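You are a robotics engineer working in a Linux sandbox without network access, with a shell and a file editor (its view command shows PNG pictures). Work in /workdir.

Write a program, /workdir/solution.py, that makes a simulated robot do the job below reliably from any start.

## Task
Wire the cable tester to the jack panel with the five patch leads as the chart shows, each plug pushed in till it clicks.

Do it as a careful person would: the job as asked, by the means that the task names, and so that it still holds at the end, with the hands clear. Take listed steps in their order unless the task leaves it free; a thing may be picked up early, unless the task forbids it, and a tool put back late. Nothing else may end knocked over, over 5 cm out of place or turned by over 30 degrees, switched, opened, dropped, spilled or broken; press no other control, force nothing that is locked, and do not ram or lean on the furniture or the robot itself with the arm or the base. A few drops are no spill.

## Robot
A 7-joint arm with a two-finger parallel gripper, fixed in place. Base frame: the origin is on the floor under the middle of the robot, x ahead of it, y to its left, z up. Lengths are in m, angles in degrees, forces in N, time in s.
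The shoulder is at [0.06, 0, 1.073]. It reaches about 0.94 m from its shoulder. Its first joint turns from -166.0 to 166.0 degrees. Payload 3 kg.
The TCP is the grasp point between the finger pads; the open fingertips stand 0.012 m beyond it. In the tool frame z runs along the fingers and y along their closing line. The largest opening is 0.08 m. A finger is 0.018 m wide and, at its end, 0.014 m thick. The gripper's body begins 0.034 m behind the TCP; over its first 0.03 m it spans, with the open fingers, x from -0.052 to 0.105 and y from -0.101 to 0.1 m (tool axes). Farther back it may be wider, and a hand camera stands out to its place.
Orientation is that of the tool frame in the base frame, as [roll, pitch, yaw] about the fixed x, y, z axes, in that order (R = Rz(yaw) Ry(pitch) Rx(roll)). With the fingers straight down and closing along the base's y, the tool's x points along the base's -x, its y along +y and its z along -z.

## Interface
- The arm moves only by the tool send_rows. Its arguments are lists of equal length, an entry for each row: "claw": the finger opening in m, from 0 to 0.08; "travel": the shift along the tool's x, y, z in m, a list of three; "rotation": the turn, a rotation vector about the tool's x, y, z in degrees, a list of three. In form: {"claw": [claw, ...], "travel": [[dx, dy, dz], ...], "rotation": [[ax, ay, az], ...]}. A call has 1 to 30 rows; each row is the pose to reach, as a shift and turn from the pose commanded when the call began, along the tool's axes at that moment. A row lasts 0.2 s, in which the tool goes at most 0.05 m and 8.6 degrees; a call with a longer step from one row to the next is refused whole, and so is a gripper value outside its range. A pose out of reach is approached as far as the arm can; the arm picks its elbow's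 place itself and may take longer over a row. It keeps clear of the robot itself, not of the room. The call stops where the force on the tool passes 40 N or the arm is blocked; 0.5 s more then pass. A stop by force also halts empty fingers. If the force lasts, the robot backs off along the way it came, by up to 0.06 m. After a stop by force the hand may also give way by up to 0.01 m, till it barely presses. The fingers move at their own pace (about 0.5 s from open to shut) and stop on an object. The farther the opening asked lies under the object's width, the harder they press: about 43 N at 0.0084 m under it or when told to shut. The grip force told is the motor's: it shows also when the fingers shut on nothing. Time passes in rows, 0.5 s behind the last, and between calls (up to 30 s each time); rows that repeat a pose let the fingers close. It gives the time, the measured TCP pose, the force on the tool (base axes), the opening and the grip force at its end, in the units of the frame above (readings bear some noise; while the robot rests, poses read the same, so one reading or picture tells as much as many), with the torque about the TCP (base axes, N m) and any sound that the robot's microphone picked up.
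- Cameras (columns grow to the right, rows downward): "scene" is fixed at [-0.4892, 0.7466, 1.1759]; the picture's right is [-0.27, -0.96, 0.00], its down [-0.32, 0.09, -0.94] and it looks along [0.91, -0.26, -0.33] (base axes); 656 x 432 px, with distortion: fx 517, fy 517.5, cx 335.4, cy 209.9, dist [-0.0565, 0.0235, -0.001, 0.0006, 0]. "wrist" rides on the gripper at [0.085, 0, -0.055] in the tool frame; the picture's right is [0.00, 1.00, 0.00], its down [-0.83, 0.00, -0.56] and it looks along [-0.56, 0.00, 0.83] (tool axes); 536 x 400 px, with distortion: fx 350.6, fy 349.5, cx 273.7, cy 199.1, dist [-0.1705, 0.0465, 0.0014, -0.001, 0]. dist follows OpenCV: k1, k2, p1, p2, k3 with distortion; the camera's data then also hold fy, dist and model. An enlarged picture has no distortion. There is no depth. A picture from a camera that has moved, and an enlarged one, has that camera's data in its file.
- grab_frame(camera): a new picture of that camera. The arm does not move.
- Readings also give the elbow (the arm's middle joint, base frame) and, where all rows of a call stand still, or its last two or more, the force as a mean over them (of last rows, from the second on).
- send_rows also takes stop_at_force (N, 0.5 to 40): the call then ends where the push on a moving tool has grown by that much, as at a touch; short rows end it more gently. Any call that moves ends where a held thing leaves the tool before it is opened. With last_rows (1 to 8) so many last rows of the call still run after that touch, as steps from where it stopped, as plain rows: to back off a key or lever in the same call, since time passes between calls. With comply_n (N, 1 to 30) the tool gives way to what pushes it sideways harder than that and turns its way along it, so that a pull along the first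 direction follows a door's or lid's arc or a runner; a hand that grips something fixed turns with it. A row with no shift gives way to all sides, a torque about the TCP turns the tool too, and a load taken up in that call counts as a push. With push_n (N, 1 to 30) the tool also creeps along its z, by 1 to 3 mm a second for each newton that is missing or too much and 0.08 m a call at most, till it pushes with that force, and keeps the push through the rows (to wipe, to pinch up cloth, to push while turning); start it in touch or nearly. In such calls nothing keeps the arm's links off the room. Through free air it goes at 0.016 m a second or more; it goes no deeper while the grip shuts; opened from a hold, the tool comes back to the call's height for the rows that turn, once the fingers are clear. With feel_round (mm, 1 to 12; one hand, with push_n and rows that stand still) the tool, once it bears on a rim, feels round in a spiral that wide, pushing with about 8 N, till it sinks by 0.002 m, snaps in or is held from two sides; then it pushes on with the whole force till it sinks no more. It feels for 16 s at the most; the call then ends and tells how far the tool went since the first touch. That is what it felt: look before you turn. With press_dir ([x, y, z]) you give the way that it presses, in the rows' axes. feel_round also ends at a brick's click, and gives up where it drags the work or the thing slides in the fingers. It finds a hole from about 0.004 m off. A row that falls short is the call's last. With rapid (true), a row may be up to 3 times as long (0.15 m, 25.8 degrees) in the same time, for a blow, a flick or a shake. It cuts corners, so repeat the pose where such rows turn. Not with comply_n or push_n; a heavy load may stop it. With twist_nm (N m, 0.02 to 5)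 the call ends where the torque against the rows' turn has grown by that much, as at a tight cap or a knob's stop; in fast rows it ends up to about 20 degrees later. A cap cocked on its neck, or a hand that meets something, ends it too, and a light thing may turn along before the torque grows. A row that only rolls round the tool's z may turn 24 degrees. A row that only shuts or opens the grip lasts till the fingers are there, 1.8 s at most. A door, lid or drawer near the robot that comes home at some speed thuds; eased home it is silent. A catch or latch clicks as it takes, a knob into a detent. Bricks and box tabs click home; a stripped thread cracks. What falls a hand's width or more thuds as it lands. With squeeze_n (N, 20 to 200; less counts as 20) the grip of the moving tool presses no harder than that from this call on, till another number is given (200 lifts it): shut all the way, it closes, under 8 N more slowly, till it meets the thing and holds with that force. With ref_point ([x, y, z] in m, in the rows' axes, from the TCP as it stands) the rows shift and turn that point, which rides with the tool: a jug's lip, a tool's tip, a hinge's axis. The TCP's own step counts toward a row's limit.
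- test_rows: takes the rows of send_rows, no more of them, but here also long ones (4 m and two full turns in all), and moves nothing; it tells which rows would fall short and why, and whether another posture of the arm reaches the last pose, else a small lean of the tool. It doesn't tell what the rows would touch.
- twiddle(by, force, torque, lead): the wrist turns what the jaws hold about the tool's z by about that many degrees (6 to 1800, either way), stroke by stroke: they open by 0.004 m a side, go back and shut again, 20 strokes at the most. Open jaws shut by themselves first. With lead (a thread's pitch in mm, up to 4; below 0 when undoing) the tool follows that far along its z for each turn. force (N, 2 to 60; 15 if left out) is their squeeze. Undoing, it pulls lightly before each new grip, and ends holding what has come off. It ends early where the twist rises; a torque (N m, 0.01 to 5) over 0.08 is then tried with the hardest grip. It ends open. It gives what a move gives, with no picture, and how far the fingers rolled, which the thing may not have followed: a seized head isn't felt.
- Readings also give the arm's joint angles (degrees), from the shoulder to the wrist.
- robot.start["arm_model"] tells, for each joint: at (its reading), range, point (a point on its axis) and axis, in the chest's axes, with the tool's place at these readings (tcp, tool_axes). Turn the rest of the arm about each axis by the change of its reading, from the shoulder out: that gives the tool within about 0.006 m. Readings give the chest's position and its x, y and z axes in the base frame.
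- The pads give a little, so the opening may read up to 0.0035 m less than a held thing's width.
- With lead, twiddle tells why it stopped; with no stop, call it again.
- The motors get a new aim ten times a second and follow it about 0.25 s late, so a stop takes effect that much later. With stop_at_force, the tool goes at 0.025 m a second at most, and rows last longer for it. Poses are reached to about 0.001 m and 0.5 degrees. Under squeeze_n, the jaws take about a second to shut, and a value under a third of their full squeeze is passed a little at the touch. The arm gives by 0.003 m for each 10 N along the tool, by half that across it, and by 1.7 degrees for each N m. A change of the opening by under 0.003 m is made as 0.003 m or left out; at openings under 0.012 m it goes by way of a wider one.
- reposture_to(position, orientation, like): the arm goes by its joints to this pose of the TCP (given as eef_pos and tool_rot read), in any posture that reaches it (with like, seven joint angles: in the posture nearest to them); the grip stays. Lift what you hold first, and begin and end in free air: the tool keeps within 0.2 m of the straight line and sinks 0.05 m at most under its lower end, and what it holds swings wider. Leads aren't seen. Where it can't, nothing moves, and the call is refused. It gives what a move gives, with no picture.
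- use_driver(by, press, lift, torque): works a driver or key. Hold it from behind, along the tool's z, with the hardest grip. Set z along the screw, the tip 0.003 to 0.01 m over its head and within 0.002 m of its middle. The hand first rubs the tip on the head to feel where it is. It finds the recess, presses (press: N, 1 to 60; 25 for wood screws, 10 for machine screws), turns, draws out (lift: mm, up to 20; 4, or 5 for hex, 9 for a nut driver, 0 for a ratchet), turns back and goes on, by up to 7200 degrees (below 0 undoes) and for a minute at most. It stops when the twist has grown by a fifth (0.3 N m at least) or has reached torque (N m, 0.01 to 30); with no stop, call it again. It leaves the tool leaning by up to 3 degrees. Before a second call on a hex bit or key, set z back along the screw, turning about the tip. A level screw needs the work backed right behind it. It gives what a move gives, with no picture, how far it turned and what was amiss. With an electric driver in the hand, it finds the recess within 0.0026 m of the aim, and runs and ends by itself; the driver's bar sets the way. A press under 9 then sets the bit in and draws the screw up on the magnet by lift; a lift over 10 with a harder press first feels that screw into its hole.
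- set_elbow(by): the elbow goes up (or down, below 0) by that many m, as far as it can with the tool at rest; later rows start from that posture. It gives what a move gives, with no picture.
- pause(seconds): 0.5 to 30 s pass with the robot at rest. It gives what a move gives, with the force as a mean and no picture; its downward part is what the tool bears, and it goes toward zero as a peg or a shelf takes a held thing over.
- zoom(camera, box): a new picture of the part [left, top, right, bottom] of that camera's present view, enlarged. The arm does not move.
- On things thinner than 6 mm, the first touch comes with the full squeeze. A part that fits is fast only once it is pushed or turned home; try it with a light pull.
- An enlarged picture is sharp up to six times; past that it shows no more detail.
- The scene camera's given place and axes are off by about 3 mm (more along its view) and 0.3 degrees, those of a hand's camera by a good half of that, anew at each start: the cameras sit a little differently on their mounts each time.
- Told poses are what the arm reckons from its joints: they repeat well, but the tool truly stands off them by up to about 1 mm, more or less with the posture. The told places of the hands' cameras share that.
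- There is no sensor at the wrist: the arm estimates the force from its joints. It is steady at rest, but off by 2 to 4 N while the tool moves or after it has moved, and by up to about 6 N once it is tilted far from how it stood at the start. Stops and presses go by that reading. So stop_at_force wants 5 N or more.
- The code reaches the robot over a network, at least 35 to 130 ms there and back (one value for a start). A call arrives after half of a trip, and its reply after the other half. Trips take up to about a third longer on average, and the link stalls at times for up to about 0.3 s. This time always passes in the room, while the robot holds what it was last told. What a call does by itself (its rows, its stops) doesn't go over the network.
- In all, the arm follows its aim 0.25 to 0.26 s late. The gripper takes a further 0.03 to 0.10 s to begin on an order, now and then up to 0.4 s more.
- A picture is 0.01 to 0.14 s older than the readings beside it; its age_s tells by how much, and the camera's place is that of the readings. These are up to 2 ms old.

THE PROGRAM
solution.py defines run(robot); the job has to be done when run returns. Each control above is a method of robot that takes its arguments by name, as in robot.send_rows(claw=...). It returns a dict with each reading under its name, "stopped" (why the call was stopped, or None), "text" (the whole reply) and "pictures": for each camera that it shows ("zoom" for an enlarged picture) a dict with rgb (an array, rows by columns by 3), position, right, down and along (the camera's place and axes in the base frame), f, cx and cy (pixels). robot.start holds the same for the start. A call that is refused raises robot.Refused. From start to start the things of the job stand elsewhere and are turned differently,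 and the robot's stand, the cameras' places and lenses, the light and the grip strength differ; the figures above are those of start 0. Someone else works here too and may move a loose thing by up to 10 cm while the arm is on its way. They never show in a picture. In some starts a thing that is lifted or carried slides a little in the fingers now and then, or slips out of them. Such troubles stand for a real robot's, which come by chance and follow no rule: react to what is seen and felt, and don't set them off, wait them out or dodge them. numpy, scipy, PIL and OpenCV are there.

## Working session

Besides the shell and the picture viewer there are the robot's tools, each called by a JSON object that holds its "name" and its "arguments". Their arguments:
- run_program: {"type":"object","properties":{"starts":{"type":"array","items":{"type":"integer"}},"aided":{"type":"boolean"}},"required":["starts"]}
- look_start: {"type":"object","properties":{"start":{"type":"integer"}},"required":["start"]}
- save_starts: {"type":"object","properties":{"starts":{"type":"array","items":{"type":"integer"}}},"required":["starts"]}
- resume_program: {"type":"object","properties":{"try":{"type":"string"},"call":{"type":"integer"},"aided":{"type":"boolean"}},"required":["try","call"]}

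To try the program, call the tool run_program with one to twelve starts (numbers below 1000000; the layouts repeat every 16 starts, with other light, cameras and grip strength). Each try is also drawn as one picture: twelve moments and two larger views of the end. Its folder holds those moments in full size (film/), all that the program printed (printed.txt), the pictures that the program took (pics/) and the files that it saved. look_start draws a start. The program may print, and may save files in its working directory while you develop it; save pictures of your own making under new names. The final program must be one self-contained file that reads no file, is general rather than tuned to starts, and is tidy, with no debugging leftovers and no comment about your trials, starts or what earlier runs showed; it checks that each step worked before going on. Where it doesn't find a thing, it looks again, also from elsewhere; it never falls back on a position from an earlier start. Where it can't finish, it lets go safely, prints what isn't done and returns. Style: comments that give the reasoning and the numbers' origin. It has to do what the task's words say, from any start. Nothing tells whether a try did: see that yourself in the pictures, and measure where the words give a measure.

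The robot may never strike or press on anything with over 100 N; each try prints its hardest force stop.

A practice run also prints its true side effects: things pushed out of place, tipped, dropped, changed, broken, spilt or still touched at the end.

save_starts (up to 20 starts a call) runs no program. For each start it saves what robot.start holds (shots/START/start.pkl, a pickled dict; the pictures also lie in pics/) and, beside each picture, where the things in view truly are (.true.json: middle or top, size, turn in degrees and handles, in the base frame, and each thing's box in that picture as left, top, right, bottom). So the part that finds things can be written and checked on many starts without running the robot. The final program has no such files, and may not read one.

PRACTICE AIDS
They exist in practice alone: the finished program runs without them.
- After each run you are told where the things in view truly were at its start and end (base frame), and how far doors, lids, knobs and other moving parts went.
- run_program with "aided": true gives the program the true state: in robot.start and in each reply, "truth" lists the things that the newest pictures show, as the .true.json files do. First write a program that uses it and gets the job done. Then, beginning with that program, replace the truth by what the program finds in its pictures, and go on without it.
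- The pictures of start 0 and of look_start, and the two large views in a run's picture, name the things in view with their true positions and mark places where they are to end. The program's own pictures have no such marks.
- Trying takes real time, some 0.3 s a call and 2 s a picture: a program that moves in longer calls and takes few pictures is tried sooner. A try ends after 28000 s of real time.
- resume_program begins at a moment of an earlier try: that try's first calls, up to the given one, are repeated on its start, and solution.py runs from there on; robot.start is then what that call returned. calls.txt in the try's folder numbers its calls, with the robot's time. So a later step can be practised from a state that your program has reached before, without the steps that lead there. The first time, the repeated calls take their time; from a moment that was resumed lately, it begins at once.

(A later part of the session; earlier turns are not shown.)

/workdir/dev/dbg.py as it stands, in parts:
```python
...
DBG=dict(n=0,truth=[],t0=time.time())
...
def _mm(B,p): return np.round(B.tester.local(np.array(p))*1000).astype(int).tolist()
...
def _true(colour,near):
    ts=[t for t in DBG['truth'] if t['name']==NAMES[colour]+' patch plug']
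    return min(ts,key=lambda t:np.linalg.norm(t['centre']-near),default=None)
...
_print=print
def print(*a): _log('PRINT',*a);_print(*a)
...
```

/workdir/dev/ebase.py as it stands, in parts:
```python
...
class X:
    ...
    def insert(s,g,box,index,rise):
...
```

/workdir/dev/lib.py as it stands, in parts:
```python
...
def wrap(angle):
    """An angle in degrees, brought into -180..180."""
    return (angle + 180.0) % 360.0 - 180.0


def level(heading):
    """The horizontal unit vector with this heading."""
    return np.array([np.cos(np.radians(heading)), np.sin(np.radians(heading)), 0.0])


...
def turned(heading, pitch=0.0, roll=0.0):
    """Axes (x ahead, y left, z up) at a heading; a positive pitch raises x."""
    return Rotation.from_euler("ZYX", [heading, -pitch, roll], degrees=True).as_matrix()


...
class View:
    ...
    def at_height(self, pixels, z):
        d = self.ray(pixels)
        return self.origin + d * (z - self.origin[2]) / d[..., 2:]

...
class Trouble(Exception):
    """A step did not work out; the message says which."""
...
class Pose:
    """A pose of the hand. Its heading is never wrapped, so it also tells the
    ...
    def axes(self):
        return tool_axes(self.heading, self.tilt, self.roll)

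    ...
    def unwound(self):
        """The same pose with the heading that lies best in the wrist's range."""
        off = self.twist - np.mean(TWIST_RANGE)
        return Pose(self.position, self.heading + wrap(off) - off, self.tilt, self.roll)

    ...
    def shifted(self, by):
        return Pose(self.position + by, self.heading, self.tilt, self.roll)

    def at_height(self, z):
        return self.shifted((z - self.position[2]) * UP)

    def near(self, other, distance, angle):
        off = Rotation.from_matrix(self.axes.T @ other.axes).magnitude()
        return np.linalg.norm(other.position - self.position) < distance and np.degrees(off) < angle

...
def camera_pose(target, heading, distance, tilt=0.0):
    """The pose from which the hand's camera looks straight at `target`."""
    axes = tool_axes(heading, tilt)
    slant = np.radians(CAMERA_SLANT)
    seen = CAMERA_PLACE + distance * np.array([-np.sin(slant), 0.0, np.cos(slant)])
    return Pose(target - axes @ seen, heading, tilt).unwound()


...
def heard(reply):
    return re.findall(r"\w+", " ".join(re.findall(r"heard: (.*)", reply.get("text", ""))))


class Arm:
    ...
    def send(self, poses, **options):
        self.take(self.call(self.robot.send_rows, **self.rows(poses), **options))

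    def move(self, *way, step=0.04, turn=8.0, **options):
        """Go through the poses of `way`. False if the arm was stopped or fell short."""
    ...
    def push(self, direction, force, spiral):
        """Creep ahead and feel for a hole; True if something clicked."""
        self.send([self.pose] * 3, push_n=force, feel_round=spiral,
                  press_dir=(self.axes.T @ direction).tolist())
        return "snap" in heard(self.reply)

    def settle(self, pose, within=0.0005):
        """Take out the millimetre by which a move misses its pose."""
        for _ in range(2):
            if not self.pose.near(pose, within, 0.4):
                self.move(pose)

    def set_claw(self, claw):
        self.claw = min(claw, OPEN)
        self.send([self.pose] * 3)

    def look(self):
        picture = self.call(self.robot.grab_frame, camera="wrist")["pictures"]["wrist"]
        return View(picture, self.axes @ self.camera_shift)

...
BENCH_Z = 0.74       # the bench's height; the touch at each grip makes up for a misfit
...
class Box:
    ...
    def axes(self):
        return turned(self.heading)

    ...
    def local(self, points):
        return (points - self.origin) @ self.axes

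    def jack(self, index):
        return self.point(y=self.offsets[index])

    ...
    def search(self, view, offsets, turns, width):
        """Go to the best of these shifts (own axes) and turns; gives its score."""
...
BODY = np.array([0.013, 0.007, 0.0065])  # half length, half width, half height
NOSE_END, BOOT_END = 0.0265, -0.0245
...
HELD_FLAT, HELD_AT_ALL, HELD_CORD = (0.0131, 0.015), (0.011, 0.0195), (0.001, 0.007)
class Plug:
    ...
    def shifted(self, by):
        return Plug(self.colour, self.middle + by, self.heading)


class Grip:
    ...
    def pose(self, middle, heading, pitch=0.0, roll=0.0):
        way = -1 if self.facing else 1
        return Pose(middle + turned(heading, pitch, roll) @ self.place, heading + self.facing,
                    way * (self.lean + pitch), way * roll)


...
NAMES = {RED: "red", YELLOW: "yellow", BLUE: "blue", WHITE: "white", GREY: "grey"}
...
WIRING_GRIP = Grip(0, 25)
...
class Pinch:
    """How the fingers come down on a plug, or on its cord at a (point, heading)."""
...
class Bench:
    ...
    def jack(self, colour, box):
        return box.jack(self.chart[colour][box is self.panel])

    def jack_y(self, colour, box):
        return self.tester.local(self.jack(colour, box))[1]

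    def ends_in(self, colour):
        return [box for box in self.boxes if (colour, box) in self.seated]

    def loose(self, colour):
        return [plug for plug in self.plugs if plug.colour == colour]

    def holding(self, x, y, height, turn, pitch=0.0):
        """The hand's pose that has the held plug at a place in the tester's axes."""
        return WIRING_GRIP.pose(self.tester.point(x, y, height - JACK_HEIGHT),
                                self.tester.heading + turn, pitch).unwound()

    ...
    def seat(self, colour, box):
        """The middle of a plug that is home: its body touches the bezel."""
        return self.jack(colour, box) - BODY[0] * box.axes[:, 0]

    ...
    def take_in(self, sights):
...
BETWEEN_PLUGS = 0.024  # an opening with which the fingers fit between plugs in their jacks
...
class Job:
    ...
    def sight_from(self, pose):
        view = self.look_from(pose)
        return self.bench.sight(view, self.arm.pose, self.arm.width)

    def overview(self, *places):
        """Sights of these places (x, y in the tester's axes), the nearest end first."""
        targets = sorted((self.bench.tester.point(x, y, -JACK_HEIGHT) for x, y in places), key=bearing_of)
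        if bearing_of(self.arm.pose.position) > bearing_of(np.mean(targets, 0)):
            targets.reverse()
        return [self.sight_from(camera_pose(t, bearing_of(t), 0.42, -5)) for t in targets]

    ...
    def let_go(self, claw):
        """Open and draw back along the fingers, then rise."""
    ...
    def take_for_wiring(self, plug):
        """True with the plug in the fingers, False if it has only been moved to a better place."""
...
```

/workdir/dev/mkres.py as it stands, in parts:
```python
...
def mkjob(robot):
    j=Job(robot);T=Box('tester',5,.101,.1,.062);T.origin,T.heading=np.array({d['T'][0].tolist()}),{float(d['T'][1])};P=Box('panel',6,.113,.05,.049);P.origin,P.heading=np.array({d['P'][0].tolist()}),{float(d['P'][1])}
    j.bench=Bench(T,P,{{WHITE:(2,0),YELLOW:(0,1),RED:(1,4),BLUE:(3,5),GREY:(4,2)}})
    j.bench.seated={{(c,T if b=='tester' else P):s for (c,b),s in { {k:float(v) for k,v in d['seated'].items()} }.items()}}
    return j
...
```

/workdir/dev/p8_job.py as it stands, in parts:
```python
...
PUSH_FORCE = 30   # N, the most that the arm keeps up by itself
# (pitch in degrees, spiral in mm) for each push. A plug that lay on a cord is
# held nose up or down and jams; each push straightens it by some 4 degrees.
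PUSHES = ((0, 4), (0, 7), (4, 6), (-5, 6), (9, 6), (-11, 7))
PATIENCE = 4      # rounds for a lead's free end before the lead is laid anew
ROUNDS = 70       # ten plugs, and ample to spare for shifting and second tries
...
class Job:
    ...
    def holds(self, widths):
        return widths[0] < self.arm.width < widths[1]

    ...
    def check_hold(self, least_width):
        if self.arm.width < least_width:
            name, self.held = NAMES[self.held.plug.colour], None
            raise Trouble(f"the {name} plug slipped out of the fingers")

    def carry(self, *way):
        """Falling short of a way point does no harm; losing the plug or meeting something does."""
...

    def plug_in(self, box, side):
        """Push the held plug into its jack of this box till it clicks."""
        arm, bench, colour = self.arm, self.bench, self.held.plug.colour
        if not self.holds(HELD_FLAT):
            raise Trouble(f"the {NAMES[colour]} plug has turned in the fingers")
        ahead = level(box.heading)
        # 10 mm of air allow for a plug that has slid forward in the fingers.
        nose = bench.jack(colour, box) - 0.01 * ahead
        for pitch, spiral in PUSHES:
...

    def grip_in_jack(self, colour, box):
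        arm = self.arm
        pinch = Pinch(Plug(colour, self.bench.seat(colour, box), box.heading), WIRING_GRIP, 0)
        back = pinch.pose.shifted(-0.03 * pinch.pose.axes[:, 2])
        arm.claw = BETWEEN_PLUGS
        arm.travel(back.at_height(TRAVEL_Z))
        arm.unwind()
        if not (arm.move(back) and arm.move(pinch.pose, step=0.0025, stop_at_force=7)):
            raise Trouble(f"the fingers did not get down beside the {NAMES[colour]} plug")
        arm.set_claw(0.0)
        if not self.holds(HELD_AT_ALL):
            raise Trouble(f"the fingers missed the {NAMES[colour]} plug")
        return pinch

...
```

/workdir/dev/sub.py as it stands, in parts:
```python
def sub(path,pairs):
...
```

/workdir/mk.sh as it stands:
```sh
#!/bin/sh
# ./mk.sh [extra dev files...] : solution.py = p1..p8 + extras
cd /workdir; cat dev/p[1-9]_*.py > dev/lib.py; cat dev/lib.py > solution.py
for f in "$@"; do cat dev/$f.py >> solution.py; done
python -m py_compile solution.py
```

```bash
cd /workdir; cat dev/mkres.py; echo ----; cat dev/b_e.py; echo ----; cat dev/b_all.py; echo ---; grep -n -B4 "push 30 4 False" runs/056_start93/log.txt runs/051_start86/log.txt runs/059_start124/log.txt | grep -v STOPPED | cut -c1-170; sed -n 60,66p runs/059_start124/calls.txt | cut -c1-200
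```

```text
# mkres.py run/start n body-file : dev/e_res.py = mkjob from picture n + body
import sys,pickle,glob
run=sys.argv[1].replace('/','_start');d=pickle.load(open(glob.glob(f'/workdir/runs/{run}/{int(sys.argv[2]):03d}_L.pkl')[0],'rb'))
s=f'''
def mkjob(robot):
    j=Job(robot);T=Box('tester',5,.101,.1,.062);T.origin,T.heading=np.array({d['T'][0].tolist()}),{float(d['T'][1])};P=Box('panel',6,.113,.05,.049);P.origin,P.heading=np.array({d['P'][0].tolist()}),{float(d['P'][1])}
    j.bench=Bench(T,P,{{WHITE:(2,0),YELLOW:(0,1),RED:(1,4),BLUE:(3,5),GREY:(4,2)}})
    j.bench.seated={{(c,T if b=='tester' else P):s for (c,b),s in { {k:float(v) for k,v in d['seated'].items()} }.items()}}
    return j
'''
open('/workdir/dev/e_res.py','w').write(s+open(sys.argv[3]).read())
----
def run(robot):
    j=mkjob(robot);arm,B=j.arm,j.bench;T=B.tester
    B.take_in(j.overview((-0.05, 0.3), (-0.05, -0.11)))
    box,=B.ends_in(YELLOW);y0=B.jack_y(YELLOW,box);p=B.loose(YELLOW)[0]
    def see(near,h):
        s=j.sight_from(camera_pose(near,bearing_of(near),0.3,-5));B.plan=Plan(T,B.sights+[s])
        ts=[t for t in DBG['truth'] if t['name']=='yellow patch plug' and np.linalg.norm(t['centre']-B.seat(YELLOW,box))>0.01]
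        t=ts[0];cc=np.array(t['centre']);cc[2]=BENCH_Z+BODY[2]
        q=s.plug_near(YELLOW,cc)
        if q is None or np.linalg.norm(q.middle-cc)>0.01: q=Plug(YELLOW,cc,T.heading+h)
        return q,t
    for x,dy,h in PLACES:
      try:
        pins=[q for q in (Pinch(p,g,s) for s in (0,20,-20) for g in (Grip(0,0),Grip(180,0),WIRING_GRIP,Grip(180,-25))) if B.hand_fits(q.pose,q.claw)]
        def endof(pin):
            e=pin.grip.pose(B.on_mat(np.array([x,y0+dy])),T.heading+h);e.heading=pin.pose.heading+(T.heading+h-(T.heading+wrap(p.heading+pin.skew-T.heading-40)+40));return e
        pin=next((q for q in pins if B.hand_fits(endof(q),q.claw)),None)
        if pin is None: _log('=> no pinch for',x,dy,h);continue
        j.take(pin);end=endof(pin)
        j.carry(arm.pose.at_height(BENCH_Z+HIGH),end.at_height(BENCH_Z+HIGH));j.set_down(end)
      except Trouble as e: _log('TR',e);j.let_go(.03)
      p,t=see(B.on_mat(np.array([x,y0+dy])),h)
      _log('=> put',x,dy,h,'lies',_mm(B,t['centre']),round(wrap(p.heading-T.heading)),'tilt',t['tilt'],t['foot_top_z'])
HIGH=0.15
PLACES=[(-.175,.24,90),(-.19,.24,90),(-.175,.24,60),(-.175,.17,90),(-.175,.17,45),(-.175,.22,15),(-.175,.28,110),(-.14,.26,140),(-.1,.26,140),(-.07,.27,140),(-.07,.27,180),(-.11,.27,180),(-.07,.2,170),(-.05,.3,110)]
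----
def run(robot):
    j=mkjob(robot);j.wire_all();_print('missing',[(NAMES[c],b.name) for c,b in j.missing()])
---
runs/056_start93/log.txt-9-[102s #13 c53] survey 3 seated wP  | r[-104,273]h180 r[-104,320]h176 y[-27,172]h-158 y[-21,195]h-148 b[-93,-328]h-139 b[-130,-285]h-139 w[-106,
runs/056_start93/log.txt-10-[115s #14 c56]  close white sc 0.82 moved [-1.6 -0.3]
runs/056_start93/log.txt-11-[115s #14 c56]  take white 0 25 skew 0  twist 48
runs/056_start93/log.txt-12-[125s #14 c63]   w 0.0134 F 40.3 dz 0.1 [93,24,-32,149,111,30,-147]
runs/056_start93/log.txt:13:[141s #14 c66]   push 30 4 False [16.1  0.1 -1.5] [87,28,-31,139,106,9,-89] it sank and bears again, or is held from two sides; 
--
runs/056_start93/log.txt-42-[400s #29 c184] survey 3 seated wP wT bP  | r[-104,274]h180 r[-105,320]h178 y[-27,171]h-158 y[-20,195]h-148 b[-146,-78]h161 g[54,-536]h-143 g[
runs/056_start93/log.txt-43-[416s #30 c188]  close blue sc 0.91 moved [-2.  1.]
runs/056_start93/log.txt-44-[416s #30 c188]  take blue 0 25 skew 0  twist 179
runs/056_start93/log.txt-45-[426s #30 c195]   w 0.0138 F 40.3 dz 0.7 [50,24,-18,143,14,40,-189]
runs/056_start93/log.txt:46:[444s #30 c201]   push 30 4 False [16.7 -0.6  4. ] [67,24,-19,137,124,6,-117] it sank and bears again, or is held from two sides; 
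--
runs/056_start93/log.txt-72-[893s #65 c359] survey 7 seated wP wT bP bT rP rT gP  | y[-27,194]h-150 g[-107,39]h64
runs/056_start93/log.txt-73-[914s #66 c362]  close grey sc 0.89 moved [-1.7 -0.2]
runs/056_start93/log.txt-74-[914s #66 c362]  take grey 0 25 skew -15  twist 46
runs/056_start93/log.txt-75-[924s #66 c369]   w 0.0138 F 39.8 dz 0.3 [86,24,-34,151,114,30,-148]
runs/056_start93/log.txt:76:[937s #66 c374]   push 30 4 False [16.9  0.9  3.5] [83,28,-38,139,116,16,-106] it sank and bears again, or is held from two sides; 
--
runs/056_start93/log.txt-90-[1128s #81 c454] survey 3 seated wP wT bP bT rP rT gP gT yP  | y[-112,69]h60
runs/056_start93/log.txt-91-[1138s #82 c457]  close yellow sc 0.91 moved [-0.9 -0.5]
runs/056_start93/log.txt-92-[1138s #82 c457]  take yellow 0 25 skew 0  twist 51
runs/056_start93/log.txt-93-[1148s #82 c464]   w 0.0134 F 40.3 dz -0.5 [86,23,-30,151,109,30,-150]
runs/056_start93/log.txt:94:[1164s #82 c467]   push 30 4 False [17.1 -0.3 -1.2] [90,27,-25,138,107,4,-81] it sank and bears again, or is held from two sides; 
--
runs/051_start86/log.txt-26-[265s #25 c125] survey 3 seated wP wT gP  | r[-92,337]h-157 r[-70,285]h-157 y[-44,194]h165 y[-59,140]h163 b[-110,-381]h120 b[-67,-354]h122 g[-
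runs/051_start86/log.txt-27-[280s #26 c128]  close grey sc 0.83 moved [0.3 1.5]
runs/051_start86/log.txt-28-[280s #26 c128]  take grey 0 25 skew 0  twist 54
runs/051_start86/log.txt-29-[291s #26 c135]   w 0.0137 F 43.2 dz 0.2 [90,26,-39,151,107,35,-149]
runs/051_start86/log.txt:30:[306s #26 c140]   push 30 4 False [18.2  0.7  1.3] [86,30,-41,139,113,18,-103] it sank and bears again, or is held from two sides; 
--
runs/051_start86/log.txt-64-[652s #50 c288]  close red sc 0.94 moved [-0.4 -1. ]
runs/051_start86/log.txt-65-[652s #50 c288]  take red 0 25 skew 0  twist 163
runs/051_start86/log.txt-66-[660s #50 c294]   w 0.0135 F 43.4 dz -0.3 [65,39,17,113,-6,54,-162]
runs/051_start86/log.txt-67-[660s #50 c294]  lay tester 1.0 0.28
runs/051_start86/log.txt:68:[695s #50 c304]   push 30 4 False [18.  -0.6 -1.4] [7,27,28,138,-116,8,100] it sank and bears again, or is held from two sides; 
--
runs/051_start86/log.txt-94-[962s #65 c422] survey 3 seated wP wT gP gT bT bP yP yT rP  | r[-109,-514]h-45
runs/051_start86/log.txt-95-[980s #66 c426]  close red sc 0.91 moved [0. 0.]
runs/051_start86/log.txt-96-[980s #66 c426]  take red 0 25 skew 15  twist 23
runs/051_start86/log.txt-97-[989s #66 c432]   w 0.0139 F 42.9 dz 0.4 [-25,44,17,116,21,-2,-50]
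runs/051_start86/log.txt:98:[1007s #66 c437]   push 30 4 False [16.3  0.3  2.4] [19,29,38,150,46,-27,-42] it sank and bears again, or is held from two sides; 
--
runs/059_start124/log.txt-8-[84s #14 c48]  take yellow 0 25 skew -15  twist 159
runs/059_start124/log.txt-9-[93s #14 c55]   w 0.0136 F 43.0 dz 0.1 [43,21,3,147,11,37,-172]
runs/059_start124/log.txt-10-[93s #14 c55]  lay tester -1.0 0.34
runs/059_start124/log.txt:12:[127s #14 c63]   push 30 4 False [19.  -0.5 -5.4] [38,28,23,150,38,-25,-28] it sank and bears again, or is held from two sides; 
--
runs/059_start124/log.txt-45-[414s #29 c192] survey 3 seated wP wT rT  | r[-95,-217]h-58 y[16,277]h126 y[74,297]h-150 b[-111,-388]h-174 b[-105,-443]h-173 g[-99,-530]h165 
runs/059_start124/log.txt-46-[426s #30 c195]  close red sc 0.94 moved [-1.3 -1.1]
runs/059_start124/log.txt-47-[426s #30 c195]  take red 0 25 skew 15  twist -13
runs/059_start124/log.txt-48-[436s #30 c202]   w 0.0138 F 42.9 dz -0.2 [-44,40,47,140,-126,28,110]
runs/059_start124/log.txt:49:[449s #30 c207]   push 30 4 False [19.7  1.3  2.1] [-48,48,46,127,-76,11,12] it sank and bears again, or is held from two sides; 
--
runs/059_start124/log.txt-63-[587s #41 c277] survey 3 seated wP wT rT rP gP  | y[73,296]h-152 y[16,277]h126 b[-111,-388]h-174 b[-105,-443]h-174 g[-139,43]h66
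runs/059_start124/log.txt-64-[600s #42 c280]  close grey sc 0.88 moved [1.7 0.2]
runs/059_start124/log.txt-65-[600s #42 c280]  take grey 0 25 skew 0  twist 62
runs/059_start124/log.txt-66-[610s #42 c287]   w 0.0134 F 43.2 dz 0.0 [72,19,-22,154,101,29,-158]
runs/059_start124/log.txt:67:[630s #42 c292]   push 30 4 False [15.8 -1.4 -5.3] [70,27,-25,137,115,10,-109] it sank and bears again, or is held from two sides; 
60 112.8 s send_rows
61 113.6 s send_rows
62 114.3 s send_rows
63 127.1 s send_rows
64 127.9 s send_rows
65 128.8 s send_rows
66 129.6 s send_rows
```

```bash
cd /workdir
cat > dev/b_r.py <<'E'
def run(robot):
    j=mkjob(robot);arm,B=j.arm,j.bench;arm.claw=0.0
    box,k=min(((b,k) for b in B.boxes for k in range(len(b.offsets))),key=lambda e:np.linalg.norm(e[0].jack(e[1])-arm.pose.position))
    ahead=level(box.heading);pivot=box.jack(k)+0.004*ahead
    def state(tag):
        arm.look();t=min((t for t in DBG['truth'] if 'plug' in t['name']),key=lambda t:np.linalg.norm(t['centre']-box.jack(k)))
        _print(tag,'tcp',np.round((arm.pose.position-box.jack(k))@box.axes*1000,1),'tilt',round(arm.pose.tilt,1),'w',arm.width,'F',arm.reply['wrist_force'],'| plug',np.round((t['centre']-box.jack(k))@box.axes*1000,1),t['tilt'],t['foot_top_z'],round(wrap(t['yaw']+90-box.heading)),heard(arm.reply),str(arm.reply['stopped'])[:60])
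    state('start')
    for to in (-6,6,-12,12):
        here=arm.pose;a1=to-(here.tilt-25)
        poses=[here]*2+[Pose(pivot+turned(box.heading,a)@box.axes.T@(here.position-pivot),here.heading,here.tilt+a,here.roll) for a in np.linspace(0,a1,int(abs(a1)/1.0)+2)[1:]]
        arm.send(poses+poses[-1:]*2,push_n=30,press_dir=(arm.axes.T@ahead).tolist())
        ok='snap' in heard(arm.reply)
        state(f'rock {to}')
        if ok: break
    j.let_go(BETWEEN_PLUGS);j.sight_from(camera_pose(box.jack(k),box.heading,.26,-8));state('end')
E
python dev/mkres.py 059/124 14 dev/b_r.py && ./mk.sh dbg e_res
```

```text
(no output)
```

{"name": "resume_program", "arguments": {"try": "059_start124", "call": 63, "aided": true}}

```text
start 124: the program ran to its end; ended at 145 s after 14 calls; force stops 2, the hardest at 44 N; side effects: none; picture: runs/061_start124/film.png
truly, at the start (base frame, m): red patch lead middle [0.264, 0.462, 0.743]; red patch plug middle [0.171, 0.367, 0.746], turned 124.0 degrees; red patch plug middle [0.14, 0.413, 0.746], turned 123.0 degrees; yellow patch lead middle [0.37, 0.394, 0.811]; yellow patch plug middle [0.341, 0.312, 0.747], turned 133.0 degrees; yellow patch plug middle [0.303, 0.353, 0.748], turned 133.0 degrees; white patch lead middle [0.396, 0.23, 0.743]; white patch plug middle [0.512, 0.156, 0.746], turned -154.0 degrees; white patch plug middle [0.462, 0.131, 0.746], turned -154.0 degrees; blue patch lead middle [0.724, 0.062, 0.743]; blue patch plug middle [0.657, -0.051, 0.746], turned 141.0 degrees; blue patch plug middle [0.614, -0.016, 0.746], turned 141.0 degrees; grey patch lead middle [0.848, -0.069, 0.743]; grey patch plug middle [0.748, -0.158, 0.746], turned 120.0 degrees; grey patch plug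 middle [0.721, -0.109, 0.746], turned 120.0 degrees
truly, at the end (base frame, m): red patch lead middle [0.264, 0.462, 0.743]; red patch plug middle [0.171, 0.367, 0.746], turned 124.0 degrees; red patch plug middle [0.14, 0.413, 0.746], turned 123.0 degrees; yellow patch lead middle [0.369, 0.208, 0.762]; yellow patch plug middle [0.356, 0.376, 0.786], turned -45.0 degrees; yellow patch plug middle [0.539, 0.103, 0.75], turned -149.0 degrees; white patch lead middle [0.413, 0.209, 0.743]; white patch plug middle [0.528, 0.144, 0.746], turned -154.0 degrees; white patch plug middle [0.487, 0.112, 0.747], turned -150.0 degrees; blue patch lead middle [0.724, 0.062, 0.743]; blue patch plug middle [0.657, -0.051, 0.746], turned 141.0 degrees; blue patch plug middle [0.614, -0.016, 0.746], turned 141.0 degrees; grey patch lead middle [0.848, -0.069, 0.743]; grey patch plug middle [0.748, -0.158, 0.746], turned 120.0 degrees; grey patch plug middle [0.721, -0.109, 0.746], turned 120.0 degrees; wiring chart middle [0.729, 0.515, 0.873], turned -48.0 degrees
start tcp [-24.8  -0.    5.5] tilt 23.8 w 0.0134 F [0.3, 0.1, -0.9] | plug [-19.5  -0.7  -2.5] 101 [0.769, 0.792] 0 [] stopped in row 3: it sank and bears again, or is held from t
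rock -6 tcp [-21.7  -0.1   9.8] tilt 20.1 w 0.0134 F [-16.4, -23.1, 2.7] | plug [-17.4  -0.    0.5] 92 [0.777, 0.792] 0 [] None
rock 6 tcp [-20.1  -0.    9.3] tilt 25.8 w 0.0138 F [-4.0, -1.5, 5.0] | plug [-16.   -0.    0.5] 93 [0.776, 0.792] 0 [] stopped in row 12: the force on the tool passed its limit at
rock -12 tcp [-14.9  -0.3  12.2] tilt 20.6 w 0.0134 F [-2.7, -2.4, -1.8] | plug [-11.8  -0.1   2.5] 87 [0.778, 0.793] 0 ['snap'] stopped in row 11: the force on the tool passed its limit at
end tcp [-38.6  -0.2 167.8] tilt -7.4 w 0.08 F [1.3, 0.4, -1.2] | plug [-11.8  -0.1   2.5] 88 [0.778, 0.793] 0 [] None
```

```bash
cd /workdir; cat > dev/b_r.py <<'E'
def run(robot):
    j=mkjob(robot);arm,B=j.arm,j.bench;arm.claw=0.0
    box,k=min(((b,k) for b in B.boxes for k in range(len(b.offsets))),key=lambda e:np.linalg.norm(e[0].jack(e[1])-arm.pose.position))
    ahead=level(box.heading);pivot=box.jack(k)+0.004*ahead
    def state(tag):
        r=arm.reply;arm.look();t=min((t for t in DBG['truth'] if 'plug' in t['name']),key=lambda t:np.linalg.norm(t['centre']-box.jack(k)))
        _print(tag,'tcp',np.round((arm.pose.position-box.jack(k))@box.axes*1000,1),'tilt',round(arm.pose.tilt,1),'w',arm.width,'F',r['wrist_force'],'| plug',np.round((t['centre']-box.jack(k))@box.axes*1000,1),t['tilt'],t['foot_top_z'],round(wrap(t['yaw']+90-box.heading)),heard(r),str(r['stopped'])[:60])
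    state('start')
    for n in range(3):
        arm.set_claw(0.018);state('open')
        arm.move(WIRING_GRIP.pose(box.jack(k)-0.021*ahead,box.heading).unwound());state('moved')
        arm.set_claw(0.0);state('shut')
        ok=arm.push(ahead,30,1);state('push')
        if ok: break
    j.let_go(BETWEEN_PLUGS);j.sight_from(camera_pose(box.jack(k),box.heading,.26,-8));state('end')
E
python dev/mkres.py 059/124 14 dev/b_r.py && ./mk.sh dbg e_res
```

```text
(no output)
```

{"name": "resume_program", "arguments": {"try": "059_start124", "call": 63, "aided": true}}

```text
start 124: the program ran to its end; ended at 155 s after 16 calls; force stops 0; side effects: none; picture: runs/062_start124/film.png
truly, at the start (base frame, m): red patch lead middle [0.264, 0.462, 0.743]; red patch plug middle [0.171, 0.367, 0.746], turned 124.0 degrees; red patch plug middle [0.14, 0.413, 0.746], turned 123.0 degrees; yellow patch lead middle [0.37, 0.394, 0.811]; yellow patch plug middle [0.341, 0.312, 0.747], turned 133.0 degrees; yellow patch plug middle [0.303, 0.353, 0.748], turned 133.0 degrees; white patch lead middle [0.396, 0.23, 0.743]; white patch plug middle [0.512, 0.156, 0.746], turned -154.0 degrees; white patch plug middle [0.462, 0.131, 0.746], turned -154.0 degrees; blue patch lead middle [0.724, 0.062, 0.743]; blue patch plug middle [0.657, -0.051, 0.746], turned 141.0 degrees; blue patch plug middle [0.614, -0.016, 0.746], turned 141.0 degrees; grey patch lead middle [0.848, -0.069, 0.743]; grey patch plug middle [0.748, -0.158, 0.746], turned 120.0 degrees; grey patch plug middle [0.721, -0.109, 0.746], turned 120.0 degrees
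truly, at the end (base frame, m): red patch lead middle [0.264, 0.462, 0.743]; red patch plug middle [0.171, 0.367, 0.746], turned 124.0 degrees; red patch plug middle [0.14, 0.413, 0.746], turned 123.0 degrees; yellow patch lead middle [0.369, 0.206, 0.761]; yellow patch plug middle [0.356, 0.375, 0.785], turned -43.0 degrees; yellow patch plug middle [0.539, 0.103, 0.75], turned -149.0 degrees; white patch lead middle [0.413, 0.209, 0.743]; white patch plug middle [0.528, 0.144, 0.746], turned -154.0 degrees; white patch plug middle [0.487, 0.112, 0.747], turned -150.0 degrees; blue patch lead middle [0.724, 0.062, 0.743]; blue patch plug middle [0.657, -0.051, 0.746], turned 141.0 degrees; blue patch plug middle [0.614, -0.016, 0.746], turned 141.0 degrees; grey patch lead middle [0.848, -0.069, 0.743]; grey patch plug middle [0.748, -0.158, 0.746], turned 120.0 degrees; grey patch plug middle [0.721, -0.109, 0.746], turned 120.0 degrees; wiring chart middle [0.729, 0.515, 0.873], turned -48.0 degrees
start tcp [-24.8  -0.    5.5] tilt 23.8 w 0.0134 F [0.3, 0.1, -0.9] | plug [-19.5  -0.7  -2.5] 101 [0.769, 0.792] 0 [] stopped in row 3: it sank and bears again, or is held from t
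open tcp [-24.9  -0.1   5.4] tilt 23.8 w 0.0174 F [0.3, -0.3, 0.0] | plug [-20.2  -0.   -0.5] 94 [0.775, 0.792] 0 [] None
moved tcp [-27.2   0.1  10.9] tilt 24.9 w 0.0174 F [0.4, 0.6, -0.5] | plug [-20.2  -0.   -0.5] 94 [0.775, 0.792] 0 [] None
shut tcp [-27.2  -0.1  11. ] tilt 25.3 w 0.0134 F [0.7, 0.2, 0.3] | plug [-20.2  -0.   -0.5] 95 [0.775, 0.792] 0 [] None
push tcp [-18.7  -0.9  12.8] tilt 22.7 w 0.0134 F [0.6, 0.2, 0.7] | plug [-12.5  -0.8   1.5] 91 [0.778, 0.792] 2 ['snap'] stopped in row 3: it sank and bears again, or is held from t
end tcp [-37.4  -0.4 167.4] tilt -8.2 w 0.0794 F [0.1, 0.5, 0.7] | plug [-12.5  -0.8   1.5] 91 [0.778, 0.792] 2 [] None
```

```bash
cd /workdir
cat dev/sub.py; python - <<'E'
import sys;sys.path.insert(0,'dev')
from sub import sub
sub('dev/p8_job.py',[
(("# (pitch in degrees, spiral in mm)","PATIENCE = 4"),"""LATCH_TRAVEL = 0.0075  # the latch resists over this last part of a plug's way, as the pushes show
"""),
(("    def plug_in(self, box, side):","    def grip_in_jack("),'''    def line_up(self, box):
        """Bring the held plug before its jack; gives the hand's pose there and the plug's pitch."""
        arm, ahead = self.arm, level(box.heading)
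        # 10 mm of air allow for a plug that has slid forward in the fingers.
        nose = self.bench.jack(self.held.plug.colour, box) - 0.01 * ahead
        for pitch in (0, -5, -11):  # near the base, the wrist cannot always lean back fully
            middle = nose - NOSE_END * turned(box.heading, pitch)[:, 0]
            ready = self.held.grip.pose(middle, box.heading, pitch).unwound()
            self.carry(ready.shifted(-0.004 * ahead), ready)
            arm.settle(ready)
            if arm.pose.near(ready, 0.002, 1.5):
                return ready, pitch
            if not arm.pose.near(ready, 0.02, 10):
                break
        raise Trouble(f"the arm fell short of the {box.name}")

    def grip_anew(self, box, pitch):
        """A plug that is askew in the fingers stalls at the latch. Let go, it stays in
        the jack, which sets it straight; then the fingers take it as they should."""
        arm = self.arm
        middle = self.bench.seat(self.held.plug.colour, box) - LATCH_TRAVEL * level(box.heading)
        arm.set_claw(2 * BODY[1] + 0.004)
        arm.move(self.held.grip.pose(middle, box.heading, pitch).unwound())
        arm.set_claw(0.0)
        self.check_hold(HELD_AT_ALL[0])

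    def plug_in(self, box, side):
        """Push the held plug into its jack of this box till it clicks."""
        arm, colour, ahead = self.arm, self.held.plug.colour, level(box.heading)
        if not self.holds(HELD_FLAT):
            raise Trouble(f"the {NAMES[colour]} plug has turned in the fingers")
        for spiral in (4, 7):  # mm
            ready, pitch = self.line_up(box)
            clicked = arm.push(ahead, PUSH_FORCE, spiral)
            for _ in range(2):
                # The nose meets the rim after 10 mm, and the latch after 16.
                if not clicked and (arm.pose.position - ready.position) @ ahead > 0.0125:
                    self.grip_anew(box, pitch)
                    clicked = arm.push(ahead, PUSH_FORCE, 1)
            if clicked:
                self.bench.seated[colour, box] = side
                self.let_go(BETWEEN_PLUGS)
                return
            self.carry(arm.pose.shifted(((ready.position - arm.pose.position) @ ahead - 0.004) * ahead))
        raise Trouble(f"the {NAMES[colour]} plug did not click into the {box.name}")

''')])
E
sed -n 1,16p dev/p8_job.py
cat > dev/b_r.py <<'E'
def run(robot):
    j=mkjob(robot);arm,B=j.arm,j.bench;arm.claw=0.0
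    colour,box=min(((c,b) for b in B.boxes for c in NAMES),key=lambda e:np.linalg.norm(B.jack(*e)-arm.pose.position))
    j.held=Pinch(Plug(colour,arm.pose.position,box.heading),WIRING_GRIP,0)
    try: j.plug_in(box,1)
    except Trouble as e: _print(e)
    _print(open('log.txt').read())
    j.sight_from(camera_pose(B.jack(colour,box),box.heading,.26,-8))
    t=min((t for t in DBG['truth'] if 'plug' in t['name']),key=lambda t:np.linalg.norm(t['centre']-B.jack(colour,box)))
    _print('plug',np.round((t['centre']-B.jack(colour,box))@box.axes*1000,1),t['tilt'])
E
python dev/mkres.py 056/93 14 dev/b_r.py && ./mk.sh dbg e_res
```

```text
def sub(path,pairs):
    s=open(path).read()
    for a,b in pairs:
        if isinstance(a,tuple):
            i=s.index(a[0]);j=s.index(a[1],i) if a[1] else len(s);s=s[:i]+b+s[j:]
        else:
            assert s.count(a)==1,(path,a,s.count(a));s=s.replace(a,b)
    open(path,'w').write(s)


# ----------------------------------------------------------------- the job

BETWEEN_PLUGS = 0.024  # an opening with which the fingers fit between plugs in their jacks
PUSH_FORCE = 30   # N, the most that the arm keeps up by itself
LATCH_TRAVEL = 0.0075  # the latch resists over this last part of a plug's way, as the pushes show
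PATIENCE = 4      # rounds for a lead's free end before the lead is laid anew
ROUNDS = 70       # ten plugs, and ample to spare for shifting and second tries


class NothingToTake(Trouble):
    """The pictures show no way to go on."""


class Job:
```

{"name": "resume_program", "arguments": {"try": "056_start93", "call": 65, "aided": true}}

```text
start 93: the program ran to its end; ended at 152 s after 10 calls; force stops 0; side effects: none; picture: runs/063_start93/film.png
truly, at the start (base frame, m): red patch lead middle [0.224, 0.561, 0.743]; red patch plug middle [0.148, 0.453, 0.746], turned 136.0 degrees; red patch plug middle [0.115, 0.485, 0.746], turned 133.0 degrees; yellow patch lead middle [0.316, 0.565, 0.744]; yellow patch plug middle [0.274, 0.435, 0.746], turned 156.0 degrees; yellow patch plug middle [0.264, 0.456, 0.746], turned 169.0 degrees; white patch lead middle [0.327, 0.233, 0.743]; white patch plug middle [0.435, 0.154, 0.746], turned -138.0 degrees; white patch plug middle [0.394, 0.117, 0.746], turned -138.0 degrees; blue patch lead middle [0.634, 0.073, 0.744]; blue patch plug middle [0.582, 0.034, 0.746], turned 175.0 degrees; blue patch plug middle [0.526, 0.038, 0.746], turned 175.0 degrees; grey patch lead middle [0.88, 0.114, 0.743]; grey patch plug middle [0.889, -0.019, 0.746], turned 172.0 degrees; grey patch plug middle [0.834, -0.011, 0.746], turned 172.0 degrees
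truly, at the end (base frame, m): red patch lead middle [0.224, 0.561, 0.743]; red patch plug middle [0.148, 0.453, 0.746], turned 136.0 degrees; red patch plug middle [0.115, 0.485, 0.746], turned 133.0 degrees; yellow patch lead middle [0.316, 0.565, 0.744]; yellow patch plug middle [0.274, 0.435, 0.746], turned 156.0 degrees; yellow patch plug middle [0.264, 0.456, 0.746], turned 169.0 degrees; white patch lead middle [0.38, 0.168, 0.75]; white patch plug middle [0.396, 0.316, 0.746], turned -26.0 degrees; white patch plug middle [0.516, 0.216, 0.785], turned -45.0 degrees; blue patch lead middle [0.634, 0.073, 0.744]; blue patch plug middle [0.582, 0.034, 0.746], turned 175.0 degrees; blue patch plug middle [0.526, 0.038, 0.746], turned 175.0 degrees; grey patch lead middle [0.88, 0.114, 0.743]; grey patch plug middle [0.889, -0.019, 0.746], turned 172.0 degrees; grey patch plug middle [0.834, -0.011, 0.746], turned 172.0 degrees; wiring chart middle [0.681, 0.592, 0.873], turned -46.0 degrees
the white plug slipped out of the fingers
[131s #1 c2]   in hand [ 2.1  0.6 -0. ] tilt 108 yaw 0 w 0.0134
[131s #1 c3] STOPPED send_rows ['push_n', 'feel_round', 'press_dir'] stopped in row 3: it sank and bears again, or is held from two sides; the commanded pose is now the measured one [-1.2, -1.1, 1.2] [0.3945, 0.3125, 0.7902]
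[144s #1 c3]   push 30 4 False [15.   0.6 -3.4] [90,29,-35,138,118,11,-100] it sank and bears again, or is held from two sides; 

plug [-24.8   1.6 -37.2] 90
```

```bash
cd /workdir
cat > dev/b_p.py <<'E'
def run(robot):
    j=mkjob(robot);arm,B=j.arm,j.bench
    B.take_in(j.overview((-0.05, 0.3), (-0.05, -0.11)))
    colour=next(c for c in NAMES if len(B.ends_in(c))==1);first,=B.ends_in(colour)
    def st(tag):
        arm.look();t=_true(colour,arm.pose.position)
        _print(tag,'tcp',_mm(B,arm.pose.position),'tilt',round(arm.pose.tilt),'w',arm.width,'F',arm.reply['wrist_force'],'plug',np.round((t['centre']-arm.pose.position)@turned(arm.pose.heading)*1000,1),t['tilt'],t['foot_top_z'],round(wrap(t['yaw']+90-arm.pose.heading)))
    sc=arm.set_claw
    def s2(c): st('before claw');sc(c);st('after claw')
    arm.set_claw=s2
    j.take_for_wiring(B.loose(colour)[0]);arm.set_claw=sc
    box=B.panel if first is B.tester else B.tester
    start, end = B.tester.local(arm.pose.position)[1], B.jack_y(colour, box)
    for p in (arm.pose.at_height(BENCH_Z + 0.12), B.holding(-0.06, (start + end) / 2, 0.13, 0),B.holding(-0.05, end, 0.11, 0)):
        j.carry(p);st('way')
    j.line_up(box);st('ready')
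    _print(open('log.txt').read())
E
python dev/mkres.py 056/93 13 dev/b_p.py && ./mk.sh dbg e_res
```

```text
(no output)
```

{"name": "resume_program", "arguments": {"try": "056_start93", "call": 53, "aided": true}}

```text
start 93: the program ran to its end; ended at 133 s after 25 calls; force stops 0; side effects: lt white lead a is still touched; picture: runs/064_start93/film.png
truly, at the start (base frame, m): red patch lead middle [0.224, 0.561, 0.743]; red patch plug middle [0.148, 0.453, 0.746], turned 136.0 degrees; red patch plug middle [0.115, 0.485, 0.746], turned 133.0 degrees; yellow patch lead middle [0.316, 0.565, 0.744]; yellow patch plug middle [0.274, 0.435, 0.746], turned 156.0 degrees; yellow patch plug middle [0.264, 0.456, 0.746], turned 169.0 degrees; white patch lead middle [0.327, 0.233, 0.743]; white patch plug middle [0.435, 0.154, 0.746], turned -138.0 degrees; white patch plug middle [0.394, 0.117, 0.746], turned -138.0 degrees; blue patch lead middle [0.634, 0.073, 0.744]; blue patch plug middle [0.582, 0.034, 0.746], turned 175.0 degrees; blue patch plug middle [0.526, 0.038, 0.746], turned 175.0 degrees; grey patch lead middle [0.88, 0.114, 0.743]; grey patch plug middle [0.889, -0.019, 0.746], turned 172.0 degrees; grey patch plug middle [0.834, -0.011, 0.746], turned 172.0 degrees
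truly, at the end (base frame, m): red patch lead middle [0.224, 0.561, 0.743]; red patch plug middle [0.148, 0.453, 0.746], turned 136.0 degrees; red patch plug middle [0.115, 0.485, 0.746], turned 133.0 degrees; yellow patch lead middle [0.316, 0.565, 0.744]; yellow patch plug middle [0.274, 0.435, 0.746], turned 156.0 degrees; yellow patch plug middle [0.264, 0.456, 0.746], turned 169.0 degrees; white patch lead middle [0.372, 0.173, 0.753]; white patch plug middle [0.391, 0.309, 0.781], turned -46.0 degrees; white patch plug middle [0.516, 0.216, 0.785], turned -45.0 degrees; blue patch lead middle [0.634, 0.073, 0.744]; blue patch plug middle [0.582, 0.034, 0.746], turned 175.0 degrees; blue patch plug middle [0.526, 0.038, 0.746], turned 175.0 degrees; grey patch lead middle [0.88, 0.114, 0.743]; grey patch plug middle [0.889, -0.019, 0.746], turned 172.0 degrees; grey patch plug middle [0.834, -0.011, 0.746], turned 172.0 degrees; wiring chart middle [0.681, 0.592, 0.873], turned -46.0 degrees
before claw tcp [-109, 98, -26] tilt 25 w 0.025 F [0.2, -0.5, 1.2] plug [  9.9   0.2 -11.3] 90 [0.74, 0.753] 0
after claw tcp [-110, 98, -26] tilt 25 w 0.0134 F [0.1, -0.3, 1.1] plug [ 10.9  -0.1 -10.4] 90 [0.74, 0.753] 0
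way tcp [-109, 98, 77] tilt 25 w 0.0134 F [-0.1, 0.0, -0.8] plug [  9.9  -0.6 -13.3] 110 [0.832, 0.863] -1
way tcp [-66, 50, 96] tilt 25 w 0.0134 F [0.1, 0.5, -0.2] plug [ 10.5   0.  -12.4] 109 [0.852, 0.882] -1
way tcp [-57, 0, 77] tilt 25 w 0.0134 F [2.1, 0.1, 1.9] plug [ 10.7  -0.4 -13. ] 110 [0.832, 0.862] -1
ready tcp [-43, 0, 10] tilt 25 w 0.0134 F [0.2, -0.2, 1.1] plug [ 10.5  -0.4 -12.7] 110 [0.766, 0.796] -1
[116s #4 c8]  close white sc 0.83 moved [-1.6 -0.3] err [-1.5 -0.2  0.5] 0 size [0.014, 0.013, 0.051] tilt 90 [0.74, 0.753]
[116s #4 c8]  take white 0 25 skew 0  twist 48
[126s #6 c17]   w 0.0134 F 39.7 dz 0.3 [94,24,-32,149,111,30,-148]
```

```bash
cd /workdir; python - <<'E'
import glob,re,collections
C=collections.defaultdict(lambda:[0,0,0]);S=collections.defaultdict(lambda:[0,0,0])
for d in sorted(glob.glob('runs/0[25][1-9]_start*')):
    if d[5:8] not in ('021','022','025','028','051','056','059'): continue
    w=None
    for l in open(d+'/log.txt'):
        if 'UNPLUG' in l or 'PRESS' in l: w=None
        m=re.search(r' take \w+ .*skew (\S+)',l)
        if m: sk=abs(float(m[1]));lay=0
        if ' lay ' in l: lay=1
        m=re.search(r'  w (\S+) F (\S+)',l)
        if m: w=m[1]
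        m=re.search(r'push 30 (\d) (\w)\w+ \[(.*?)\]',l)
        if m and w:
            dz=float(m[3].split()[2]);k=0 if m[2]=='T' else 1 if dz>0 else 2
            C[w,lay][k]+=1;S[sk,lay][k]+=1;w=None
for k in sorted(C): print(k,C[k])
for k in sorted(S): print(k,S[k])
E
grep -h "in hand" runs/02[1258]_start*/log.txt | awk '{for(i=1;i<=NF;i++){if($i=="tilt")t=$(i+1);if($i=="w")w=$(i+1)};d=t-90;if(d<0)d=-d;print w,int(d/4)*4}' | sort | uniq -c | sort -k2,2 -k3,3n
```

```text
('0.0124', 1) [0, 0, 1]
('0.013', 1) [0, 1, 0]
('0.0133', 0) [5, 0, 0]
('0.0133', 1) [4, 0, 0]
('0.0134', 0) [40, 3, 3]
('0.0134', 1) [38, 0, 0]
('0.0135', 0) [39, 0, 1]
('0.0135', 1) [44, 0, 1]
('0.0136', 0) [66, 8, 1]
('0.0136', 1) [77, 0, 2]
('0.0137', 0) [89, 9, 3]
('0.0137', 1) [93, 2, 3]
('0.0138', 0) [9, 9, 1]
('0.0138', 1) [18, 2, 1]
('0.0139', 0) [12, 7, 1]
('0.0139', 1) [12, 0, 1]
('0.0146', 0) [0, 1, 0]
(0.0, 0) [219, 27, 8]
(0.0, 1) [157, 1, 3]
(15.0, 0) [31, 8, 1]
(15.0, 1) [57, 3, 2]
(30.0, 0) [10, 2, 1]
(30.0, 1) [72, 1, 4]
      1 0.0122 4
      1 0.0124 0
      1 0.013 24
      1 0.013 28
      1 0.013 36
      1 0.013 48
      1 0.0132 12
      4 0.0132 16
      1 0.0132 20
      1 0.0132 36
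      8 0.0133 0
      1 0.0133 12
      3 0.0133 20
      1 0.0133 24
      1 0.0133 28
      1 0.0133 32
     38 0.0134 0
     11 0.0134 4
      2 0.0134 8
      1 0.0134 12
      1 0.0134 16
      3 0.0134 20
     88 0.0135 0
     12 0.0135 4
      6 0.0135 8
      1 0.0135 12
      1 0.0135 16
      1 0.0135 28
     79 0.0136 0
      7 0.0136 4
      7 0.0136 8
      2 0.0136 16
      1 0.0136 20
      1 0.0136 28
     94 0.0137 0
     24 0.0137 4
      5 0.0137 8
      2 0.0137 12
      1 0.0137 20
     12 0.0138 0
      3 0.0138 4
      1 0.0138 8
      1 0.0138 12
      1 0.0138 16
      4 0.0139 0
      6 0.0139 4
      2 0.0139 8
      2 0.0146 32
```

```bash
cd /workdir; cat > dev/b_r.py <<'E'
def run(robot):
    j=mkjob(robot);arm,B=j.arm,j.bench;arm.claw=0.0
    colour,box=min(((c,b) for b in B.boxes for c in NAMES),key=lambda e:np.linalg.norm(B.jack(*e)-arm.pose.position))
    j.held=Pinch(Plug(colour,arm.pose.position,box.heading),WIRING_GRIP,0);ahead=level(box.heading);J=B.jack(colour,box)
    def state(tag):
        r=arm.reply;arm.look();t=min((t for t in DBG['truth'] if 'plug' in t['name']),key=lambda t:np.linalg.norm(t['centre']-J))
        _print(tag,'tcp',np.round((arm.pose.position-J)@box.axes*1000,1),'tilt',round(arm.pose.tilt,1),'w',arm.width,'F',np.round(r['wrist_force']@box.axes),'| plug',np.round((t['centre']-J)@box.axes*1000,1),t['tilt'],t['foot_top_z'],round(wrap(t['yaw']+90-box.heading)),heard(r),str(r['stopped'])[18:160])
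    ready,_=j.line_up(box);state('ready')
    ok=arm.push(ahead,30,4);state('push')
    for n in range(4):
        if ok: break
        off=(arm.pose.position-ready.position)@box.axes
        arm.move(ready.shifted(box.axes@(off[0]-0.001,0,-0.5*off[2]+0.001)),step=0.002);state('lined')
        ok=arm.push(ahead,30,1);state('push')
E
python dev/mkres.py 056/93 14 dev/b_r.py && ./mk.sh dbg e_res
```

```text
(no output)
```

{"name": "resume_program", "arguments": {"try": "056_start93", "call": 65, "aided": true}}

```text
start 93: the program ran to its end; ended at 217 s after 25 calls; force stops 0; side effects: lt white lead a is still touched; picture: runs/065_start93/film.png
truly, at the start (base frame, m): red patch lead middle [0.224, 0.561, 0.743]; red patch plug middle [0.148, 0.453, 0.746], turned 136.0 degrees; red patch plug middle [0.115, 0.485, 0.746], turned 133.0 degrees; yellow patch lead middle [0.316, 0.565, 0.744]; yellow patch plug middle [0.274, 0.435, 0.746], turned 156.0 degrees; yellow patch plug middle [0.264, 0.456, 0.746], turned 169.0 degrees; white patch lead middle [0.327, 0.233, 0.743]; white patch plug middle [0.435, 0.154, 0.746], turned -138.0 degrees; white patch plug middle [0.394, 0.117, 0.746], turned -138.0 degrees; blue patch lead middle [0.634, 0.073, 0.744]; blue patch plug middle [0.582, 0.034, 0.746], turned 175.0 degrees; blue patch plug middle [0.526, 0.038, 0.746], turned 175.0 degrees; grey patch lead middle [0.88, 0.114, 0.743]; grey patch plug middle [0.889, -0.019, 0.746], turned 172.0 degrees; grey patch plug middle [0.834, -0.011, 0.746], turned 172.0 degrees
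truly, at the end (base frame, m): red patch lead middle [0.224, 0.561, 0.743]; red patch plug middle [0.148, 0.453, 0.746], turned 136.0 degrees; red patch plug middle [0.115, 0.485, 0.746], turned 133.0 degrees; yellow patch lead middle [0.316, 0.565, 0.744]; yellow patch plug middle [0.274, 0.435, 0.746], turned 156.0 degrees; yellow patch plug middle [0.264, 0.456, 0.746], turned 169.0 degrees; white patch lead middle [0.375, 0.178, 0.754]; white patch plug middle [0.401, 0.319, 0.779], turned -45.0 degrees; white patch plug middle [0.516, 0.216, 0.785], turned -45.0 degrees; blue patch lead middle [0.634, 0.073, 0.744]; blue patch plug middle [0.582, 0.034, 0.746], turned 175.0 degrees; blue patch plug middle [0.526, 0.038, 0.746], turned 175.0 degrees; grey patch lead middle [0.88, 0.114, 0.743]; grey patch plug middle [0.889, -0.019, 0.746], turned 172.0 degrees; grey patch plug middle [0.834, -0.011, 0.746], turned 172.0 degrees; wiring chart middle [0.681, 0.592, 0.873], turned -46.0 degrees
ready tcp [-43.4  -0.4  10.4] tilt 25.0 w 0.0134 F [ 1. -2. -0.] | plug [-33.3   0.2  -0.2] 108 [0.768, 0.797] 0 [] 
push tcp [-28.    0.5   8.2] tilt 20.4 w 0.0134 F [-1.  2.  1.] | plug [-19.9   0.9  -3.2] 104 [0.767, 0.792] -1 [] it sank and bears again, or is held from two sides; the commanded pose is now the measured one
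lined tcp [-29.2  -0.3   8.3] tilt 24.4 w 0.0134 F [ -3.   2. -11.] | plug [-19.2   0.2  -4.2] 104 [0.767, 0.792] 0 [] 
push tcp [-28.9  -0.4   8.1] tilt 25.5 w 0.0131 F [-8.  2.  8.] | plug [-19.2   0.2  -4.2] 104 [0.767, 0.792] 0 [] 
lined tcp [-28.9  -0.2   8.7] tilt 24.5 w 0.0131 F [-3. -1. -5.] | plug [-19.2   0.2  -3.2] 103 [0.767, 0.792] 0 [] 
push tcp [-28.7  -0.5   8.6] tilt 24.7 w 0.0131 F [-6.  1.  5.] | plug [-19.2   0.2  -3.2] 104 [0.767, 0.792] 0 [] 
lined tcp [-28.7  -0.2   8.6] tilt 24.5 w 0.0131 F [-2. -2. -4.] | plug [-19.2   0.2  -3.2] 104 [0.767, 0.792] 0 [] 
push tcp [-28.7  -0.1   8.6] tilt 25.0 w 0.0131 F [-6.  2.  1.] | plug [-19.2   0.2  -3.2] 104 [0.767, 0.792] 0 [] 
lined tcp [-28.7  -0.5   8.7] tilt 24.7 w 0.0131 F [-2. -1. -5.] | plug [-19.2   0.2  -3.2] 104 [0.767, 0.792] 0 [] 
push tcp [-28.8  -0.4   8.5] tilt 25.2 w 0.0131 F [-7. -0.  5.] | plug [-19.2   0.2  -4.2] 104 [0.767, 0.792] 0 []
```

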